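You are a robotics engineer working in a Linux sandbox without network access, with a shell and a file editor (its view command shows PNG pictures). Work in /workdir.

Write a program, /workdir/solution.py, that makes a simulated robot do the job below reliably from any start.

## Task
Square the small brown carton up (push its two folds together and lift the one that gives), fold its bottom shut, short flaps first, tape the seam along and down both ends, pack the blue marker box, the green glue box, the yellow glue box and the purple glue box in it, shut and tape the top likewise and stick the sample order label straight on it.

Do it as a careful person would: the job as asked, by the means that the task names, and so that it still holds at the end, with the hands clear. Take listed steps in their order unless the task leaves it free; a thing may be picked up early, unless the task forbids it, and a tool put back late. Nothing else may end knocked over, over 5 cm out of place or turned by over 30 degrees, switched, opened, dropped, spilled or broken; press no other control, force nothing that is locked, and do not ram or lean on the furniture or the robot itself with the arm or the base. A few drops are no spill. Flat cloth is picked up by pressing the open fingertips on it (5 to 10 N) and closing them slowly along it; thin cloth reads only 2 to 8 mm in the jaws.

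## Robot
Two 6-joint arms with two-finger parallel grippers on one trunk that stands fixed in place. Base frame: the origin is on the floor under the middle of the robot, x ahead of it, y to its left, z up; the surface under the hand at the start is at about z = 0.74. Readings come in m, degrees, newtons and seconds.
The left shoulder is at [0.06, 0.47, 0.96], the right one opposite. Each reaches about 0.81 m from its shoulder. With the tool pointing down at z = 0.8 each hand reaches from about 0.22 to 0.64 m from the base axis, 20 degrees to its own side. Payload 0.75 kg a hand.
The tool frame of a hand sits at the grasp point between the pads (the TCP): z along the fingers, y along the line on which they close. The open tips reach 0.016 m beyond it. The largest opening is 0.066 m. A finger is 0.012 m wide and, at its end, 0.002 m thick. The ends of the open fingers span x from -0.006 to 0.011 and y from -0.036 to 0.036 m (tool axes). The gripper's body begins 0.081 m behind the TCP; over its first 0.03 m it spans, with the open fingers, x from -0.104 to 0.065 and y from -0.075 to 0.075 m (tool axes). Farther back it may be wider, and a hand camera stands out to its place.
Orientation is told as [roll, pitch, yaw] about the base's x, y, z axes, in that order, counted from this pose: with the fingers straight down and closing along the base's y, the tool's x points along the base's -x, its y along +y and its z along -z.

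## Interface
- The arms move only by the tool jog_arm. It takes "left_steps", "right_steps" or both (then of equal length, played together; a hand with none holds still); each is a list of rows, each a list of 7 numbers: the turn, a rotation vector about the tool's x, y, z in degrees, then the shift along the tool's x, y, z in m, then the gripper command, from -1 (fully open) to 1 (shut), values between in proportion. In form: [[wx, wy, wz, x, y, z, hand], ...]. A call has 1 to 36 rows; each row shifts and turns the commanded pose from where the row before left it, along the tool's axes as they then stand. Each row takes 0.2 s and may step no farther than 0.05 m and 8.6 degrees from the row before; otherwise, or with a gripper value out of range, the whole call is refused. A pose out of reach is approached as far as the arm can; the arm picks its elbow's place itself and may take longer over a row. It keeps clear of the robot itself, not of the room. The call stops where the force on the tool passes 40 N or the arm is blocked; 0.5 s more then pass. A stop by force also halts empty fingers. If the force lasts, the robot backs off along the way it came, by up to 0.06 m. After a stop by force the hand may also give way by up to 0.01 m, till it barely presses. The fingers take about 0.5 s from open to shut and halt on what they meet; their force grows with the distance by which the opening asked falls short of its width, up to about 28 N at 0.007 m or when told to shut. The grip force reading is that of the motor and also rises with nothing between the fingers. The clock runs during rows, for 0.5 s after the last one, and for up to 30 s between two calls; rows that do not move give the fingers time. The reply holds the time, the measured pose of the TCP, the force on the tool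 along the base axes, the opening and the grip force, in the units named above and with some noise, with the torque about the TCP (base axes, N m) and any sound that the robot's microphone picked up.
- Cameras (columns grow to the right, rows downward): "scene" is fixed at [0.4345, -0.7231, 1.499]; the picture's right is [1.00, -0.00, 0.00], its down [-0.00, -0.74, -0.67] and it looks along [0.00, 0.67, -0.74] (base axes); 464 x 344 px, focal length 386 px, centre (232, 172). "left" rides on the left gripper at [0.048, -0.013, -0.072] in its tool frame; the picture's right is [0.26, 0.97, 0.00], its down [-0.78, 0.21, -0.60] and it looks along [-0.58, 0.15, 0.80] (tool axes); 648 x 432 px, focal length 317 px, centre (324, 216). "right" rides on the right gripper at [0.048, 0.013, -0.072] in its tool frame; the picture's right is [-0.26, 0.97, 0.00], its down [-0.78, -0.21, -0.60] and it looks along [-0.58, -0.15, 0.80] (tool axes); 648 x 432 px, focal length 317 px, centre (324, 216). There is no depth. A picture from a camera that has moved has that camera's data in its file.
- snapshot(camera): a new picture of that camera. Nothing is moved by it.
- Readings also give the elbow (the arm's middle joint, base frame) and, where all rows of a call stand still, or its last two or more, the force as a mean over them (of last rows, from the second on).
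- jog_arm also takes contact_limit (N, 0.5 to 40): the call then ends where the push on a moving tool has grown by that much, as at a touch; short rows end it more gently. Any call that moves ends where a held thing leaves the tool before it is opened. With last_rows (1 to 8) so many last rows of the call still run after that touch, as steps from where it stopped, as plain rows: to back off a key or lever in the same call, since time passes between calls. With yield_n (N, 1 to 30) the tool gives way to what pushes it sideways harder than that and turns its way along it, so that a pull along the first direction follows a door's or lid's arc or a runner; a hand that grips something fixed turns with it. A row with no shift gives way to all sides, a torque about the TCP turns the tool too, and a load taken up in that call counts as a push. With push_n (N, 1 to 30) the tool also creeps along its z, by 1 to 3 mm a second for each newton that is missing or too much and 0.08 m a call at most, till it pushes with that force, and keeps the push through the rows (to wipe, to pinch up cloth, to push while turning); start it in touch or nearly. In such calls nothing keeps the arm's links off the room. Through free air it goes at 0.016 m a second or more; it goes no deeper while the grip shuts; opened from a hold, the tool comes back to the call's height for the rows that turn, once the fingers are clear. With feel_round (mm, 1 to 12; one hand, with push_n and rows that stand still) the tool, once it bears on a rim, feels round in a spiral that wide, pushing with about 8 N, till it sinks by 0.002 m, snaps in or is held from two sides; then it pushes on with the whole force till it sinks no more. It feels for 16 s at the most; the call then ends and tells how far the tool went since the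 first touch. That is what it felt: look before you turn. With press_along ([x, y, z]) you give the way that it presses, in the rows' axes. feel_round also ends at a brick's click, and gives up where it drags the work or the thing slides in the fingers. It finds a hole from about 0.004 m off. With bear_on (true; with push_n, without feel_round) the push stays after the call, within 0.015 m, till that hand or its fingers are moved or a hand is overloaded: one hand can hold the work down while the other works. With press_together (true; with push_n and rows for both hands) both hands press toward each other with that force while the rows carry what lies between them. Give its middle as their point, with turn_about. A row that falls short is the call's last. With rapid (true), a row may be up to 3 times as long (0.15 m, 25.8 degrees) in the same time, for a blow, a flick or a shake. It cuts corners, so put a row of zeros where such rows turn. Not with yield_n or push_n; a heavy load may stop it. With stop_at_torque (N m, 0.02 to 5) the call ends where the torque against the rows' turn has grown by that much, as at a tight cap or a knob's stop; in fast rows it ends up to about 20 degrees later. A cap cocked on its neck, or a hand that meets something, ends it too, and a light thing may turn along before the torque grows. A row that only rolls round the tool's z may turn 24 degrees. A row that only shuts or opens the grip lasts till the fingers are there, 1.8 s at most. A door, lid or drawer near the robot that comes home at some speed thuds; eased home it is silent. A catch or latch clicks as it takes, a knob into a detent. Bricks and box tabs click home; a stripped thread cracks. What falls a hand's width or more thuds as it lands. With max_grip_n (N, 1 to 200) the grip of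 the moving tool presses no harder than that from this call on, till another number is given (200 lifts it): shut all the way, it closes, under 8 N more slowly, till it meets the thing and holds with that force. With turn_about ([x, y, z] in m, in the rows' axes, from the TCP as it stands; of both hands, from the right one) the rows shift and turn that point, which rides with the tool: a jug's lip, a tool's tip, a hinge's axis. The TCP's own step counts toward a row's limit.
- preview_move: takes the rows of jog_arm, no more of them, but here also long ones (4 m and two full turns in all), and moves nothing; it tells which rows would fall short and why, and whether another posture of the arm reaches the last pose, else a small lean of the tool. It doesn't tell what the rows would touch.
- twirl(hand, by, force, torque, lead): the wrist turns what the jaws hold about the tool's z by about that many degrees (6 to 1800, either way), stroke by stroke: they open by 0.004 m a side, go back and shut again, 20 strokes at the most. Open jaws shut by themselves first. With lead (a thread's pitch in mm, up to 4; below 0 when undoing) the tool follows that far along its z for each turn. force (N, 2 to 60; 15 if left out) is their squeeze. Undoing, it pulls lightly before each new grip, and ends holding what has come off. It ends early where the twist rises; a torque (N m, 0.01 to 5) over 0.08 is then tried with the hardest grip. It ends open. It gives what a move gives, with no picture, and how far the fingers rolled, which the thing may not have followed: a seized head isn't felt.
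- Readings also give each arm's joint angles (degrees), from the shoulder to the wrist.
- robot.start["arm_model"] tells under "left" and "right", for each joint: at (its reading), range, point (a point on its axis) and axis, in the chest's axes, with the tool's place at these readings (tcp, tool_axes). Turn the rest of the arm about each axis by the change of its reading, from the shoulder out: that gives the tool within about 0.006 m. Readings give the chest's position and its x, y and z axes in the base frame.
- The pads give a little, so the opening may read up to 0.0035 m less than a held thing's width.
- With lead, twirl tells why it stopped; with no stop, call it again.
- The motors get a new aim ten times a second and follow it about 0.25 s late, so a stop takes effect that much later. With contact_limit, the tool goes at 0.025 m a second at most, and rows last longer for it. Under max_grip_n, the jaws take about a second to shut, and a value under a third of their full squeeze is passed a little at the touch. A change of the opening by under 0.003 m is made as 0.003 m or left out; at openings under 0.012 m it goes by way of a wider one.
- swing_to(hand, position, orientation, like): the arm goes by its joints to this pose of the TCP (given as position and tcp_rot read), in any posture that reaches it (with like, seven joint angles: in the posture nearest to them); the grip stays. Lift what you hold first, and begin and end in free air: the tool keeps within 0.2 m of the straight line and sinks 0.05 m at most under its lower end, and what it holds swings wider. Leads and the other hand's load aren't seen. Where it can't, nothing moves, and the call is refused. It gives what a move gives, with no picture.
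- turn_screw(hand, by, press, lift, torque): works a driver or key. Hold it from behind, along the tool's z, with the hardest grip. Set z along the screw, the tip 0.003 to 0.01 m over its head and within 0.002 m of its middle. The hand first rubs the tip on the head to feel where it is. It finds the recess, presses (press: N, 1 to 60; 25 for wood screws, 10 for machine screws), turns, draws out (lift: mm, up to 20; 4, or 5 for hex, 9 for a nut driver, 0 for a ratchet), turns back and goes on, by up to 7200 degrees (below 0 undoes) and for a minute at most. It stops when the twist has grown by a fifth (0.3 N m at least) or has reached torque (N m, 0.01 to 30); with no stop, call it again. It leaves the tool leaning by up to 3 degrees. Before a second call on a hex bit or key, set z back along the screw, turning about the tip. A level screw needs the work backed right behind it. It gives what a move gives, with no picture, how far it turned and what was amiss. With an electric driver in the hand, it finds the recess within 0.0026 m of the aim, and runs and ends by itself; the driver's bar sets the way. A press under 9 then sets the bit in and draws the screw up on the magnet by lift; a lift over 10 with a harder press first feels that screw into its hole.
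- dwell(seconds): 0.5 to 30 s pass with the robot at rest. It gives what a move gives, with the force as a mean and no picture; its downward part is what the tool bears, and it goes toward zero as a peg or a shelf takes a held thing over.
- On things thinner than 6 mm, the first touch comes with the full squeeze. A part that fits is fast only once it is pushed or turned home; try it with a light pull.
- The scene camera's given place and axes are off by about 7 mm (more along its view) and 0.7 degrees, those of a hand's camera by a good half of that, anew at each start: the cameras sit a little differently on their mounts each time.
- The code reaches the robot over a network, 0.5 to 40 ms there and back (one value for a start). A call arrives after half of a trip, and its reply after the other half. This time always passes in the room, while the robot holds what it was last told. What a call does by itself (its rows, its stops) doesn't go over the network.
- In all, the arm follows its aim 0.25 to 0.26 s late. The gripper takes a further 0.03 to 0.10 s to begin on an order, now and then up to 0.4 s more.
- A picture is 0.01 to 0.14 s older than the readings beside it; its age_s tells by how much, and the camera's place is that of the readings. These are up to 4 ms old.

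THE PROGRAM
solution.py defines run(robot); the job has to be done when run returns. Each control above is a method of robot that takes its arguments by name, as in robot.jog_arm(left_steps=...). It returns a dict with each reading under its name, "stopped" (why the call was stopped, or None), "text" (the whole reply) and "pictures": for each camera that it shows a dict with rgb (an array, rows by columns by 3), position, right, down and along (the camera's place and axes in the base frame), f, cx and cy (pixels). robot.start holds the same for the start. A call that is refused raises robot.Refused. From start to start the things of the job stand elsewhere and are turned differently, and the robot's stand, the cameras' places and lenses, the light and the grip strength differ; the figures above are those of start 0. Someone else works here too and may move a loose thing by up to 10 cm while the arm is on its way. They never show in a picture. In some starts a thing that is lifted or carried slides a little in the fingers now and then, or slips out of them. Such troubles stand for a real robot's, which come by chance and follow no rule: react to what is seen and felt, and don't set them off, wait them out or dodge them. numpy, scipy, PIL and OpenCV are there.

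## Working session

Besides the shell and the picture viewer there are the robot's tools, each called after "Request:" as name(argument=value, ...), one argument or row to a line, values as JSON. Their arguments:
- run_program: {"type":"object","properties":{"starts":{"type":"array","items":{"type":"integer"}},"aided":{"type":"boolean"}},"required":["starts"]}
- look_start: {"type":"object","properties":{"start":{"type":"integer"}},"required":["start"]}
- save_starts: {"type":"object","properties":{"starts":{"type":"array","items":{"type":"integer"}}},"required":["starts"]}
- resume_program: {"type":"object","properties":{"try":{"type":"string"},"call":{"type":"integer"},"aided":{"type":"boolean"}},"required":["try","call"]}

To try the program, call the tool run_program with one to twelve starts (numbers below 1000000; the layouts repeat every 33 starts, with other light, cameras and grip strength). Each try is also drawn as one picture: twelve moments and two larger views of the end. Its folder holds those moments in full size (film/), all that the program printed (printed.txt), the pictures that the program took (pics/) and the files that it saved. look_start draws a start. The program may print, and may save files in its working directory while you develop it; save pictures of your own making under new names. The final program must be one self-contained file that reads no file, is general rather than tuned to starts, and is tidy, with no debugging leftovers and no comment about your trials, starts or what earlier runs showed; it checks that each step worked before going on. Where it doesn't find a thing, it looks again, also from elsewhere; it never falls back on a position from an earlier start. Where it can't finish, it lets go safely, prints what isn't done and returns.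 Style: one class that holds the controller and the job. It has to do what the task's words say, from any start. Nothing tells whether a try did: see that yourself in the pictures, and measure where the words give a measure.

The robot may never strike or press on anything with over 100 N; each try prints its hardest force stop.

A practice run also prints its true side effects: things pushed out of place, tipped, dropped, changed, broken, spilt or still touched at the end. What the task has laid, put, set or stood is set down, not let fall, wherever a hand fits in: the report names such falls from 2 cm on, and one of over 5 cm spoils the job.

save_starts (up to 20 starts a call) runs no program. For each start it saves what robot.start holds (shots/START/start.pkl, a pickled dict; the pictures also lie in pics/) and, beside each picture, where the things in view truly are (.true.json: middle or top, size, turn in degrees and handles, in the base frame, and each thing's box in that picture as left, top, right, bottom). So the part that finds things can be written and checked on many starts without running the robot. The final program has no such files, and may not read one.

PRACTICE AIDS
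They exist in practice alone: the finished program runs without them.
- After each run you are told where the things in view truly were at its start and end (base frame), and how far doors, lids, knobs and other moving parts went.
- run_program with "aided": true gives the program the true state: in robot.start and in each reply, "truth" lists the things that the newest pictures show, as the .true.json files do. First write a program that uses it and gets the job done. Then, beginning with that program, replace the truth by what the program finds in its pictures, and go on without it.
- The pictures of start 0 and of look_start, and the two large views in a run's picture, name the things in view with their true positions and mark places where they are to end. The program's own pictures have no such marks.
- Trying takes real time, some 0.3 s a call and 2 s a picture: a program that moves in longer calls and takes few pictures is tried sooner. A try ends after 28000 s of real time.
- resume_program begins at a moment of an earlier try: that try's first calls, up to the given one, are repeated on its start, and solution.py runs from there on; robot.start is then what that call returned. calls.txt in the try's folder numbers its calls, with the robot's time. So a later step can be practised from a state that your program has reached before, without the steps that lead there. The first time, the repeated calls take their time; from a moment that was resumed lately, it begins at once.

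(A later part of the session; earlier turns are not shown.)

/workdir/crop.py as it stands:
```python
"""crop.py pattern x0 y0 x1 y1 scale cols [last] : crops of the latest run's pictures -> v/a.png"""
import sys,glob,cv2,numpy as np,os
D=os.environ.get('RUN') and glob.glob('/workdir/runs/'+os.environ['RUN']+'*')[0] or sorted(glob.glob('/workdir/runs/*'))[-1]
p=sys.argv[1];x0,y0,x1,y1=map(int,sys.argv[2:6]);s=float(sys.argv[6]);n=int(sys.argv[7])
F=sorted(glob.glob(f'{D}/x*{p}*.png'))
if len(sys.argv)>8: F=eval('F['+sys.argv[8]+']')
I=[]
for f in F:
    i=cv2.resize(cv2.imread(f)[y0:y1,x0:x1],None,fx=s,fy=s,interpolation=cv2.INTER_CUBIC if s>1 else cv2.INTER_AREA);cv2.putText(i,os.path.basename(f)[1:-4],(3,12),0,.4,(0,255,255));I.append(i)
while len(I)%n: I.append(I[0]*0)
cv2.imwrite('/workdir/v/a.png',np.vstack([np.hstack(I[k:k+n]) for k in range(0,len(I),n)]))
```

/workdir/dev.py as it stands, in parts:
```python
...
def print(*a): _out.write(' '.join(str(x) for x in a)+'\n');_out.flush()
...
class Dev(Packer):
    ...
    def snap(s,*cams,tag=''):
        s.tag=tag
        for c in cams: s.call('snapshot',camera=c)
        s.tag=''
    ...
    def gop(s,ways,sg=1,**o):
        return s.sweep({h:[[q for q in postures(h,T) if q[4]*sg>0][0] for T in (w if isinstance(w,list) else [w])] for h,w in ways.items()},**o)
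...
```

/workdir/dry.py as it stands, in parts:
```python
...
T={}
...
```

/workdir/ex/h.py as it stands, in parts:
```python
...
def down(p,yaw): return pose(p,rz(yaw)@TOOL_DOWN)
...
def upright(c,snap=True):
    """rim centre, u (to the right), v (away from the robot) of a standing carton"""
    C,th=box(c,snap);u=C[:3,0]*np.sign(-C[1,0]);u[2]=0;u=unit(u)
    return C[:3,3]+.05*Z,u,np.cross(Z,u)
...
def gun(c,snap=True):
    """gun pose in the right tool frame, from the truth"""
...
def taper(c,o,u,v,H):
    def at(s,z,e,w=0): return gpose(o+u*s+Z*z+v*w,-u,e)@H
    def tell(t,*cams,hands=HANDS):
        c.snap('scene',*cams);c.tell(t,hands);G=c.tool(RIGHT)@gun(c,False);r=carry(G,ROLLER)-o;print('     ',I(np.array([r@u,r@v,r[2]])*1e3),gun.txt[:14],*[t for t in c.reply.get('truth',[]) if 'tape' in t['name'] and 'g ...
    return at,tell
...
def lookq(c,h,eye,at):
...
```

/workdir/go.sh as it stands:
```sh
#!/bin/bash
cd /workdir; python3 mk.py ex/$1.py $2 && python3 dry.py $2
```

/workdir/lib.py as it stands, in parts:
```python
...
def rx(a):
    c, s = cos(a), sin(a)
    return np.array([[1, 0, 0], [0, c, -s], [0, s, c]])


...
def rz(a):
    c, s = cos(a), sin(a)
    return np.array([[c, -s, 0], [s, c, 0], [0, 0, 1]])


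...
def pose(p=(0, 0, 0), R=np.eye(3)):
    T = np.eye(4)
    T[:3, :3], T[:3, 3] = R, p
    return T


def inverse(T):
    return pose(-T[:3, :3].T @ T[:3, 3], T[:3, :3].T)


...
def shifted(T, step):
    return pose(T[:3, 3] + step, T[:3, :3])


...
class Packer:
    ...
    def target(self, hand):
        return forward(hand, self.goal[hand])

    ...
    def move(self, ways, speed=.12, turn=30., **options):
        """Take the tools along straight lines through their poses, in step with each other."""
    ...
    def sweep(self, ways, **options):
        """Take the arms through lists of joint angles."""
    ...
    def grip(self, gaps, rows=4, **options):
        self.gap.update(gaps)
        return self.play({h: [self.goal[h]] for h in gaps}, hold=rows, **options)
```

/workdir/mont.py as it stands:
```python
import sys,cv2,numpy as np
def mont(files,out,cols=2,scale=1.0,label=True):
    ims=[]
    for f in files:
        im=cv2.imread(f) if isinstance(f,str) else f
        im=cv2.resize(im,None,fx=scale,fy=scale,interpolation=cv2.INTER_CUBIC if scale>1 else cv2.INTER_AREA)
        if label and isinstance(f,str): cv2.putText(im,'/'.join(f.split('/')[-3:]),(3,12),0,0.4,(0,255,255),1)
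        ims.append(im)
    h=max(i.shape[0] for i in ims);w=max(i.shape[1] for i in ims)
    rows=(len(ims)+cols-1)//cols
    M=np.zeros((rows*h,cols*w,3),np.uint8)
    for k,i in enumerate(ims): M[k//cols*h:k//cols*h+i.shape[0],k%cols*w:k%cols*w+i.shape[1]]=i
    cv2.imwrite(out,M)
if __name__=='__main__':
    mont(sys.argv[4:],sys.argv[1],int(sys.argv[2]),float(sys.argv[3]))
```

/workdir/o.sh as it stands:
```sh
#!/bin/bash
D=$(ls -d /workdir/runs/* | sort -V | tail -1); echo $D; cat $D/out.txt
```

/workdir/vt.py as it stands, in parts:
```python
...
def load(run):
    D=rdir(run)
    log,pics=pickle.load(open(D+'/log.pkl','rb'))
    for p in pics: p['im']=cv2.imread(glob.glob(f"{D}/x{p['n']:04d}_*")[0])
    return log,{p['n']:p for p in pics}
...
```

Request:
resume_program(
  try="runs/042_start26",
  call=133,
  aided=true,
)

```text
start 26: the program ran to its end; ended at 220 s after 18 calls; force stops 0; side effects: sample carton back bottom is still touched; sample gun is still touched; picture: runs/044_start26/film.png
truly, at the start (base frame, m): small brown carton middle [0.478, -0.049, 0.742], turned -84.0 degrees; blue marker box middle [0.68, 0.209, 0.76], turned -24.0 degrees; small brown carton inside top [0.433, -0.054, 0.828], turned -84.0 degrees; green glue box middle [0.718, 0.331, 0.761], turned 36.0 degrees; yellow glue box middle [0.544, 0.165, 0.754], turned -94.0 degrees; purple glue box middle [0.562, 0.355, 0.754], turned -4.0 degrees; sample order label middle [0.636, -0.388, 0.815], turned -79.0 degrees; small brown carton left bottom flap middle [0.385, -0.024, 0.749], turned to 0.0 degrees (shut 90.0, open 0.0); small brown carton front bottom flap middle [0.385, -0.059, 0.742], turned to 0.0 degrees (shut 90.0, open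 0.0); small brown carton back bottom flap middle [0.402, -0.228, 0.752], turned to 0.0 degrees (shut 90.0, open 0.0); small brown carton left wall middle [0.474, -0.015, 0.749], turned to 2.0 degrees (shut 90.0, open 0.0); small brown carton back wall middle [0.496, -0.218, 0.752], turned to 178.0 degrees (shut 90.0, open 0.0); small brown carton left top flap middle [0.564, -0.005, 0.749], turned to 0.0 degrees (shut 90.0, open 0.0); small brown carton front top flap middle [0.571, -0.04, 0.742], turned to 0.0 degrees (shut 90.0, open 0.0); small brown carton back top flap middle [0.589, -0.209, 0.752], turned to 0.0 degrees (shut 90.0, open 0.0)
truly, at the end (base frame, m): blue marker box middle [0.68, 0.209, 0.76], turned -24.0 degrees; small brown carton inside top [0.373, -0.008, 0.921], turned -25.0 degrees; green glue box middle [0.718, 0.331, 0.761], turned 36.0 degrees; yellow glue box middle [0.399, 0.435, 0.754], turned 119.0 degrees; purple glue box middle [0.562, 0.355, 0.754], turned -4.0 degrees; sample order label middle [0.636, -0.388, 0.815], turned -79.0 degrees; small brown carton back bottom flap middle [0.397, 0.029, 0.927], turned to 90.5 degrees (shut 90.0, open 0.0); small brown carton back wall middle [0.416, 0.068, 0.876], turned to 92.3 degrees (shut 90.0, open 0.0); blue tape gun middle [0.159, 0.104, 1.011], turned -27.0 degrees; small brown carton right bottom flap middle [0.448, -0.041, 0.916], turned to 99.1 degrees (shut 90.0, open 0.0); small brown carton front bottom flap middle [0.354, -0.047, 0.927], turned to 90.6 degrees (shut 90.0, open 0.0); small brown carton right wall middle [0.486, -0.061, 0.876], turned to 87.7 degrees (shut 90.0, open 0.0); small brown carton left bottom flap middle [0.302, 0.024, 0.912], turned to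 105.1 degrees (shut 90.0, open 0.0); small brown carton back top flap middle [0.417, 0.07, 0.783], turned to -3.1 degrees (shut 90.0, open 0.0); small brown carton left wall middle [0.265, 0.043, 0.876], turned to 87.7 degrees (shut 90.0, open 0.0); small brown carton right top flap middle [0.485, -0.061, 0.786], turned to 1.0 degrees (shut 90.0, open 0.0)
truly, parts that move: small brown carton left bottom flap turns from 90 (shut) to 0 (open) degrees: 0 at the start, 0 to 105.1 on the way, 105.1 at the end; small brown carton front bottom flap turns from 90 (shut) to 0 (open) degrees: 0 at the start, 0 to 90.6 on the way, 90.6 at the end; small brown carton back bottom flap turns from 90 (shut) to 0 (open) degrees: 0 at the start, 0 to 90.5 on the way, 90.5 at the end; small brown carton left wall turns from 90 (shut) to 0 (open) degrees: 2 at the start, 2 to 87.7 on the way, 87.7 at the end; small brown carton back wall turns from 90 (shut) to 0 (open) degrees: 178 at the start, 92.3 to 178 on the way, 92.3 at the end; small brown carton left top flap turns from 90 (shut) to 0 (open) degrees: 0 at the start, 0 to 0 on the way, 0 at the end; small brown carton front top flap turns from 90 (shut) to 0 (open) degrees: 0 at the start, 0 to 0 on the way, 0 at the end; small brown carton back top flap turns from 90 (shut) to 0 (open) degrees: 0 at the start, -3.1 to 0.6 on the way, -3.1 at the end
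```

```bash
cd /workdir && ./o.sh; D=$(ls -d runs/* | tail -1); python3 mont.py v/a.png 3 1 $(ls $D/x*scene* | tail -1) $(ls $D/x*left* | tail -2)
```

```text
/workdir/runs/044_start26
[137] hold L(446,45,945) e(0,-2,16) F(1,2,20) g66| R(365,3,1136) e(0,0,8) F(1,2,-3) g22| BB90 BT-3 FB91 LB105 LW88 RB99 
138 ['heard: rip, rip, rip, rip']
[139] edge R(183,92,1111) e(3,0,6) F(1,-9,-3) g22| BB90 BT-3 FB91 LB105 LW88 RB99 
      (-113,6,11) phi 124 tw 0 t
[141] corner R(144,109,1071) e(-2,0,-4) F(2,-8,-7) g22| BB90 BT-3 FB91 LB105 LW88 RB99 
      (-135,1,-15) phi 125 tw 0 t
[143] down R(131,113,1012) e(-6,0,-2) F(-2,2,-2) g22| BB90 BT-3 FB91 LB105 LW88 RB99 
      (-136,1,-63) phi 125 tw -1 
[145] off 0.15 R(125,117,1025) e(-2,-1,-1) F(0,-5,-5) g22| BB90 BT-3 FB91 LB105 LW88 RB99 
      (-152,1,-59) phi 125 tw -1 
[147] off 0.17 R(123,121,1029) e(0,1,-9) F(-1,4,-5) g22| BB90 BT-3 FB91 LB105 LW88 RB99 
      (-170,2,-65) phi 125 tw -1 
[149] off 0.19 R(122,122,1040) e(0,1,-9) F(-1,3,-5) g22| BB90 BT-3 FB91 LB105 LW88 RB99 
      (-191,2,-66) phi 124 tw -1 
150 ['heard: snap']
[151] off 0.22 R(120,123,1052) e(0,2,-10) F(0,2,-6) g22| BB90 BT-3 FB91 LB105 LW88 RB99 
      (-222,2,-66) phi 124 tw -1 
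Traceback (most recent call last):
  File "solution.py", line 346, in run
    try: job(c)
         ~~~^^^
  File "solution.py", line 471, in job
    c.move({LEFT:S(.08),RIGHT:[at(-.22,.06,60),at(-.05,.06,60,-.25)]});c.snap('scene')
    ~~~~~~^^^^^^^^^^^^^^^^^^^^^^^^^^^^^^^^^^^^^^^^^^^^^^^^^^^^^^^^^^^^
  File "solution.py", line 250, in move
    raise Trouble(f'the {hand} arm cannot follow its way')
<run_path>.Trouble: the right arm cannot follow its way
ls: cannot access 'runs/044_start26/x*left*': No such file or directory
```

View /workdir/v/a.png

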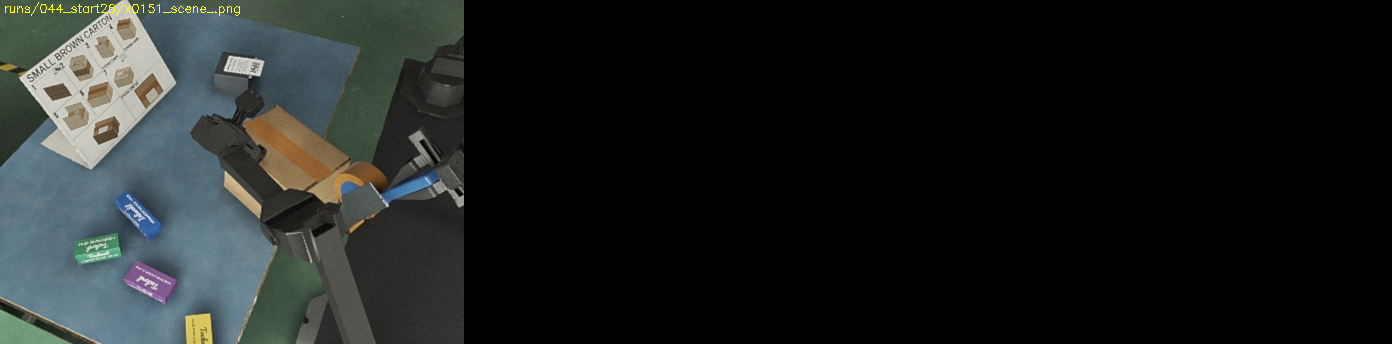

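```bash
cd /workdir
cat > ex/c8.py <<'EOF'
def job(c):
    o,u,v=upright(c);o[2]=.9285;H=inverse(gun(c));at,tell=taper(c,o,u,v,H)
    c.move({LEFT:shifted(c.target(LEFT),.08*Z+.05*v),RIGHT:[at(-.2,.06,50,-.04),at(-.05,.06,60,-.2)]});c.snap('scene')
    G=pose([.534,-.532,.769],rz(2))
    c.gop({RIGHT:[shifted(G@pose(R=rx(15))@H,[-.05,.02,.22]),shifted(G@H,.08*Z)]});c.move({RIGHT:shifted(G@H,.012*Z)});c.tell('low',[RIGHT]);c.move({RIGHT:shifted(G@H,-.001*Z)},speed=.03);c.tell('put',[RIGHT])
    c.load[RIGHT]=(0,np.zeros(3));c.grip({RIGHT:.05});c.move({RIGHT:shifted(G@H,.1*Z)});c.snap(RIGHT);print(c.T['blue tape gun'])
    c.gop({RIGHT:down((.4,-.4,1.05),0)})
    c.sweep({LEFT:[lookq(c,LEFT,o-.22*u+.1*v+.16*Z,o-.1*u)]});c.snap(LEFT)
    c.gop({LEFT:down((.36,.3,1.05),0)})
    c.sweep({RIGHT:[lookq(c,RIGHT,o+.22*u-.2*v+.12*Z,o+.1*u)]});c.snap(RIGHT)
    c.gop({RIGHT:down((.36,-.3,1.05),0)});c.snap('scene')
EOF
./go.sh c8 044:151
```

```text
resume /workdir/runs/044_start26 151 snapshot
Traceback (most recent call last):
  File "solution.py", line 346, in run
    try: job(c)
         ~~~^^^
  File "/workdir/dry.py", line 26, in job
    def job(c): S['CC']=c;j(c)
                          ~^^^
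  File "solution.py", line 463, in job
    c.move({LEFT:shifted(c.target(LEFT),.08*Z+.05*v),RIGHT:[at(-.2,.06,50,-.04),at(-.05,.06,60,-.2)]});c.snap('scene')
    ~~~~~~^^^^^^^^^^^^^^^^^^^^^^^^^^^^^^^^^^^^^^^^^^^^^^^^^^^^^^^^^^^^^^^^^^^^^^^^^^^^^^^^^^^^^^^^^^^^
  File "solution.py", line 250, in move
    raise Trouble(f'the {hand} arm cannot follow its way')
Trouble: the right arm cannot follow its way


last: []
```

```bash
cd /workdir && sed -i 's/RIGHT:\[at(-.2,.06,50,-.04),at(-.05,.06,60,-.2)\]/RIGHT:[at(-.2,.0,55,-.06),at(-.17,.04,55,-.14),at(.0,.05,60,-.2)]/' ex/c8.py && ./go.sh c8 044:151
```

```text
resume /workdir/runs/044_start26 151 snapshot
dry ok
```

Request:
resume_program(
  try="runs/044_start26",
  call=151,
  aided=true,
)

```text
start 26: the program ran to its end; ended at 261 s after 19 calls; force stops 0; side effects: none; picture: runs/045_start26/film.png
truly, at the start (base frame, m): small brown carton middle [0.478, -0.049, 0.742], turned -84.0 degrees; blue marker box middle [0.68, 0.209, 0.76], turned -24.0 degrees; small brown carton inside top [0.433, -0.054, 0.828], turned -84.0 degrees; green glue box middle [0.718, 0.331, 0.761], turned 36.0 degrees; yellow glue box middle [0.544, 0.165, 0.754], turned -94.0 degrees; purple glue box middle [0.562, 0.355, 0.754], turned -4.0 degrees; sample order label middle [0.636, -0.388, 0.815], turned -79.0 degrees; small brown carton left bottom flap middle [0.385, -0.024, 0.749], turned to 0.0 degrees (shut 90.0, open 0.0); small brown carton front bottom flap middle [0.385, -0.059, 0.742], turned to 0.0 degrees (shut 90.0, open 0.0); small brown carton back bottom flap middle [0.402, -0.228, 0.752], turned to 0.0 degrees (shut 90.0, open 0.0); small brown carton left wall middle [0.474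, -0.015, 0.749], turned to 2.0 degrees (shut 90.0, open 0.0); small brown carton back wall middle [0.496, -0.218, 0.752], turned to 178.0 degrees (shut 90.0, open 0.0); small brown carton left top flap middle [0.564, -0.005, 0.749], turned to 0.0 degrees (shut 90.0, open 0.0); small brown carton front top flap middle [0.571, -0.04, 0.742], turned to 0.0 degrees (shut 90.0, open 0.0); small brown carton back top flap middle [0.589, -0.209, 0.752], turned to 0.0 degrees (shut 90.0, open 0.0)
truly, at the end (base frame, m): small brown carton middle [0.346, -0.072, 0.876], turned -24.0 degrees; blue marker box middle [0.68, 0.209, 0.76], turned -24.0 degrees; small brown carton inside top [0.381, 0.007, 0.921], turned -24.0 degrees; green glue box middle [0.718, 0.331, 0.761], turned 36.0 degrees; yellow glue box middle [0.399, 0.435, 0.754], turned 119.0 degrees; purple glue box middle [0.562, 0.355, 0.754], turned -4.0 degrees; sample order label middle [0.636, -0.388, 0.815], turned -79.0 degrees; small brown carton back wall middle [0.423, 0.084, 0.876], turned to 92.3 degrees (shut 90.0, open 0.0); small brown carton back bottom flap middle [0.405, 0.044, 0.927], turned to 90.5 degrees (shut 90.0, open 0.0); small brown carton front bottom flap middle [0.364, -0.033, 0.927], turned to 90.6 degrees (shut 90.0, open 0.0); small brown carton left bottom flap middle [0.31, 0.037, 0.912], turned to 105.0 degrees (shut 90.0, open 0.0); small brown carton left wall middle [0.273, 0.056, 0.876], turned to 87.7 degrees (shut 90.0, open 0.0); small brown carton right bottom flap middle [0.457, -0.025, 0.916], turned to 99.1 degrees (shut 90.0, open 0.0); small brown carton right wall middle [0.496, -0.043, 0.876], turned to 87.7 degrees (shut 90.0, open 0.0); small brown carton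 back top flap middle [0.422, 0.083, 0.783], turned to 1.7 degrees (shut 90.0, open 0.0); small brown carton front top flap middle [0.346, -0.071, 0.783], turned to 1.0 degrees (shut 90.0, open 0.0)
truly, parts that move: small brown carton left bottom flap turns from 90 (shut) to 0 (open) degrees: 0 at the start, 0 to 105.1 on the way, 105 at the end; small brown carton front bottom flap turns from 90 (shut) to 0 (open) degrees: 0 at the start, 0 to 90.6 on the way, 90.6 at the end; small brown carton back bottom flap turns from 90 (shut) to 0 (open) degrees: 0 at the start, 0 to 90.5 on the way, 90.5 at the end; small brown carton left wall turns from 90 (shut) to 0 (open) degrees: 2 at the start, 2 to 87.7 on the way, 87.7 at the end; small brown carton back wall turns from 90 (shut) to 0 (open) degrees: 178 at the start, 92.3 to 178 on the way, 92.3 at the end; small brown carton left top flap turns from 90 (shut) to 0 (open) degrees: 0 at the start, 0 to 0 on the way, 0 at the end; small brown carton front top flap turns from 90 (shut) to 0 (open) degrees: 0 at the start, 0 to 1 on the way, 1 at the end; small brown carton back top flap turns from 90 (shut) to 0 (open) degrees: 0 at the start, -3.1 to 1.7 on the way, 1.7 at the end
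```

```bash
cd /workdir && ./o.sh; D=$(ls -d runs/* | tail -1); python3 mont.py v/a.png 3 1 $(ls $D/x*scene* | tail -1) $(ls $D/x*left* | tail -1) $(ls $D/x*right* | tail -1)
```

```text
/workdir/runs/045_start26
[158] low R(479,-552,781) e(0,1,0) F(-2,1,-1) g22| BB90 BT2 FB91 LB105 LW88 RB99 
[159] put R(479,-552,770) e(1,1,1) F(-7,1,7) g22| BB90 BT2 FB91 LB105 LW88 RB99 
{'name': 'blue tape gun', 'centre': [0.535, -0.534, 0.769], 'size': [0.307, 0.125, 0.058], 'yaw': 3.0, 'tilt': 0, 'foot_top_z': [0.74, 0.798], 'handles': [[0.442, -0.556, 0.769]]}
```

View /workdir/v/a.png

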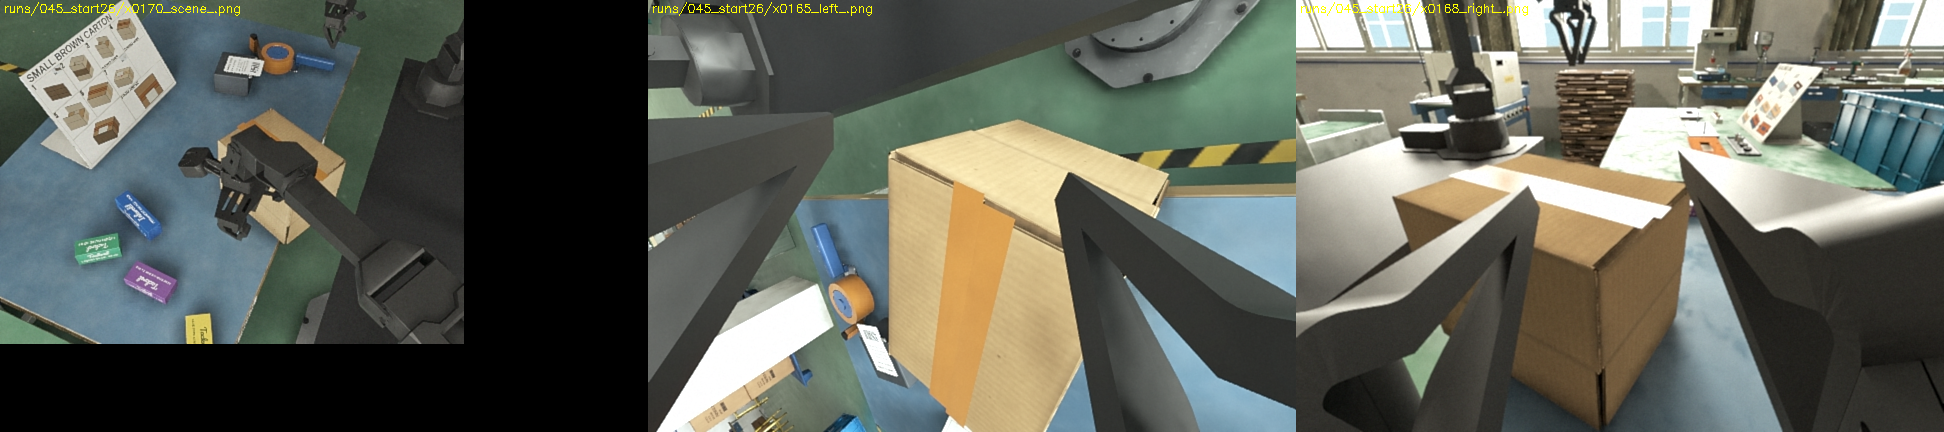

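```bash
cd /workdir && cat > ex/c9.py <<'EOF'
def job(c):
    o,u,v=upright(c);o[2]=.9285;H=inverse(gun(c));at,tell=taper(c,o,u,v,H)
    for e,p in((35,.016),(35,.026),(20,.016),(10,.016)):
        c.move({RIGHT:at(-.15,-.005,e)},speed=.08)
        c.move({RIGHT:at(-.135+p,-.005,e)},speed=.04)
        c.move({RIGHT:at(-.135+p,-.065,e)},speed=.04);tell(f'wall {e} {p}')
        c.move({RIGHT:at(-.2,-.055,45)},speed=.08)
EOF
./go.sh c9 044:151
```

```text
resume /workdir/runs/044_start26 151 snapshot
Traceback (most recent call last):
  File "solution.py", line 346, in run
    try: job(c)
         ~~~^^^
  File "/workdir/dry.py", line 26, in job
    def job(c): S['CC']=c;j(c)
                          ~^^^
  File "solution.py", line 464, in job
    c.move({RIGHT:at(-.15,-.005,e)},speed=.08)
    ~~~~~~^^^^^^^^^^^^^^^^^^^^^^^^^^^^^^^^^^^^
  File "solution.py", line 250, in move
    raise Trouble(f'the {hand} arm cannot follow its way')
Trouble: the right arm cannot follow its way


last: ['[162] wall 35 0.026 L(446,47,929) e(0,0,0) F(-2,2,17) g66| R(152,104,1004) e(0,0']
```

```bash
cd /workdir && sed -i 's/((35,.016),(35,.026),(20,.016),(10,.016))/((35,.016),(26,.016),(35,.026))/' ex/c9.py && ./go.sh c9 044:151
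```

```text
resume /workdir/runs/044_start26 151 snapshot
dry ok
```

Request:
resume_program(
  try="runs/044_start26",
  call=151,
  aided=true,
)

```text
start 26: the program ran to its end; ended at 242 s after 17 calls; force stops 0; side effects: sample carton back bottom is still touched; sample gun is still touched; picture: runs/046_start26/film.png
truly, at the start (base frame, m): small brown carton middle [0.478, -0.049, 0.742], turned -84.0 degrees; blue marker box middle [0.68, 0.209, 0.76], turned -24.0 degrees; small brown carton inside top [0.433, -0.054, 0.828], turned -84.0 degrees; green glue box middle [0.718, 0.331, 0.761], turned 36.0 degrees; yellow glue box middle [0.544, 0.165, 0.754], turned -94.0 degrees; purple glue box middle [0.562, 0.355, 0.754], turned -4.0 degrees; sample order label middle [0.636, -0.388, 0.815], turned -79.0 degrees; small brown carton left bottom flap middle [0.385, -0.024, 0.749], turned to 0.0 degrees (shut 90.0, open 0.0); small brown carton front bottom flap middle [0.385, -0.059, 0.742], turned to 0.0 degrees (shut 90.0, open 0.0); small brown carton back bottom flap middle [0.402, -0.228, 0.752], turned to 0.0 degrees (shut 90.0, open 0.0); small brown carton left wall middle [0.474, -0.015, 0.749], turned to 2.0 degrees (shut 90.0, open 0.0); small brown carton back wall middle [0.496, -0.218, 0.752], turned to 178.0 degrees (shut 90.0, open 0.0); small brown carton left top flap middle [0.564, -0.005, 0.749], turned to 0.0 degrees (shut 90.0, open 0.0); small brown carton front top flap middle [0.571, -0.04, 0.742], turned to 0.0 degrees (shut 90.0, open 0.0); small brown carton back top flap middle [0.589, -0.209, 0.752], turned to 0.0 degrees (shut 90.0, open 0.0)
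truly, at the end (base frame, m): blue marker box middle [0.68, 0.209, 0.76], turned -24.0 degrees; small brown carton inside top [0.374, -0.009, 0.921], turned -25.0 degrees; green glue box middle [0.718, 0.331, 0.761], turned 36.0 degrees; yellow glue box middle [0.399, 0.435, 0.754], turned 119.0 degrees; purple glue box middle [0.562, 0.355, 0.754], turned -4.0 degrees; sample order label middle [0.636, -0.388, 0.815], turned -79.0 degrees; small brown carton back bottom flap middle [0.398, 0.028, 0.927], turned to 90.5 degrees (shut 90.0, open 0.0); small brown carton back wall middle [0.416, 0.068, 0.876], turned to 92.3 degrees (shut 90.0, open 0.0); blue tape gun middle [0.137, 0.106, 1.005], turned -26.0 degrees; small brown carton front bottom flap middle [0.356, -0.048, 0.927], turned to 90.5 degrees (shut 90.0, open 0.0); small brown carton left bottom flap middle [0.304, 0.022, 0.912], turned to 105.1 degrees (shut 90.0, open 0.0); small brown carton back top flap middle [0.417, 0.069, 0.783], turned to -2.5 degrees (shut 90.0, open 0.0); small brown carton left wall middle [0.267, 0.041, 0.876], turned to 87.7 degrees (shut 90.0, open 0.0)
truly, parts that move: small brown carton left bottom flap turns from 90 (shut) to 0 (open) degrees: 0 at the start, 0 to 105.1 on the way, 105.1 at the end; small brown carton front bottom flap turns from 90 (shut) to 0 (open) degrees: 0 at the start, 0 to 90.6 on the way, 90.5 at the end; small brown carton back bottom flap turns from 90 (shut) to 0 (open) degrees: 0 at the start, 0 to 90.5 on the way, 90.5 at the end; small brown carton left wall turns from 90 (shut) to 0 (open) degrees: 2 at the start, 2 to 87.7 on the way, 87.7 at the end; small brown carton back wall turns from 90 (shut) to 0 (open) degrees: 178 at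 the start, 92.3 to 178 on the way, 92.3 at the end; small brown carton left top flap turns from 90 (shut) to 0 (open) degrees: 0 at the start, 0 to 0 on the way, 0 at the end; small brown carton front top flap turns from 90 (shut) to 0 (open) degrees: 0 at the start, 0 to 0 on the way, 0 at the end; small brown carton back top flap turns from 90 (shut) to 0 (open) degrees: 0 at the start, -3.1 to 0 on the way, -2.5 at the end
```

```bash
cd /workdir && ./o.sh; python3 crop.py scene 200 60 420 260 1.8 5
```

```text
/workdir/runs/046_start26
155 ['heard: rip']
[157] wall 35 0.016 L(447,44,945) e(1,-3,16) F(0,0,17) g66| R(130,107,1001) e(-8,2,-2) F(-5,2,-2) g22| BB90 BT-3 FB91 LB105 LW88 
      (-135,0,-75) phi 125 tw -3 
161 ['heard: rip']
[162] wall 26 0.016 L(447,44,945) e(1,-3,16) F(-1,0,15) g66| R(111,115,978) e(-10,1,-1) F(-4,2,-2) g22| BB90 BT-3 FB91 LB105 LW88 
      (-134,0,-76) phi 125 tw -3 
165 ['heard: rip']
166 ['heard: rip']
[167] wall 35 0.026 L(448,44,945) e(1,-3,16) F(0,0,17) g66| R(137,102,1001) e(-11,2,-2) F(-6,3,-1) g23| BB90 BT-2 FB91 LB105 LW88 
      (-134,1,-82) phi 124 tw -6 
```

```bash
cd /workdir; ls; wc -l src/* dev.py ex/h.py; ls ex runs | tail -80
```

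```text
an1.py
an2.py
an3.py
an4.py
an5.py
b.sh
ba.py
crop.py
ctl0.py
dev.py
dry.py
ex
go.sh
kin.py
lib.py
lst.py
mk.py
mont.py
o.sh
pics
runs
sh.sh
shots
solution.py
src
start0
top.py
v
vt.py
   23 src/00_head.py
  130 src/05_math.py
  139 src/10_motion.py
   57 dev.py
  109 ex/h.py
  458 total
ex:
_.py
a1.py
a10.py
a11.py
a12.py
a2.py
a3.py
a4.py
a5.py
a6.py
a7.py
a8.py
a9.py
b1.py
b2.py
c1.py
c2.py
c3.py
c4.py
c5.py
c6.py
c7.py
c8.py
c9.py
cal.py
g1.py
g2.py
g3.py
g4.py
gc.py
h.py

runs:
002_start1
004_start0
005_start0
006_start9
007_start15
008_start26
009_start26
010_start26
011_start26
012_start26
013_start26
014_start13
014_start19
014_start26
015_start26
016_start26
017_start26
018_start26
019_start26
020_start26
021_start26
022_start26
023_start26
024_start26
025_start26
026_start26
027_start26
028_start26
029_start26
030_start26
031_start26
032_start26
033_start26
034_start26
035_start26
036_start26
037_start26
038_start26
039_start26
040_start26
041_start26
042_start26
043_start26
044_start26
045_start26
046_start26
```

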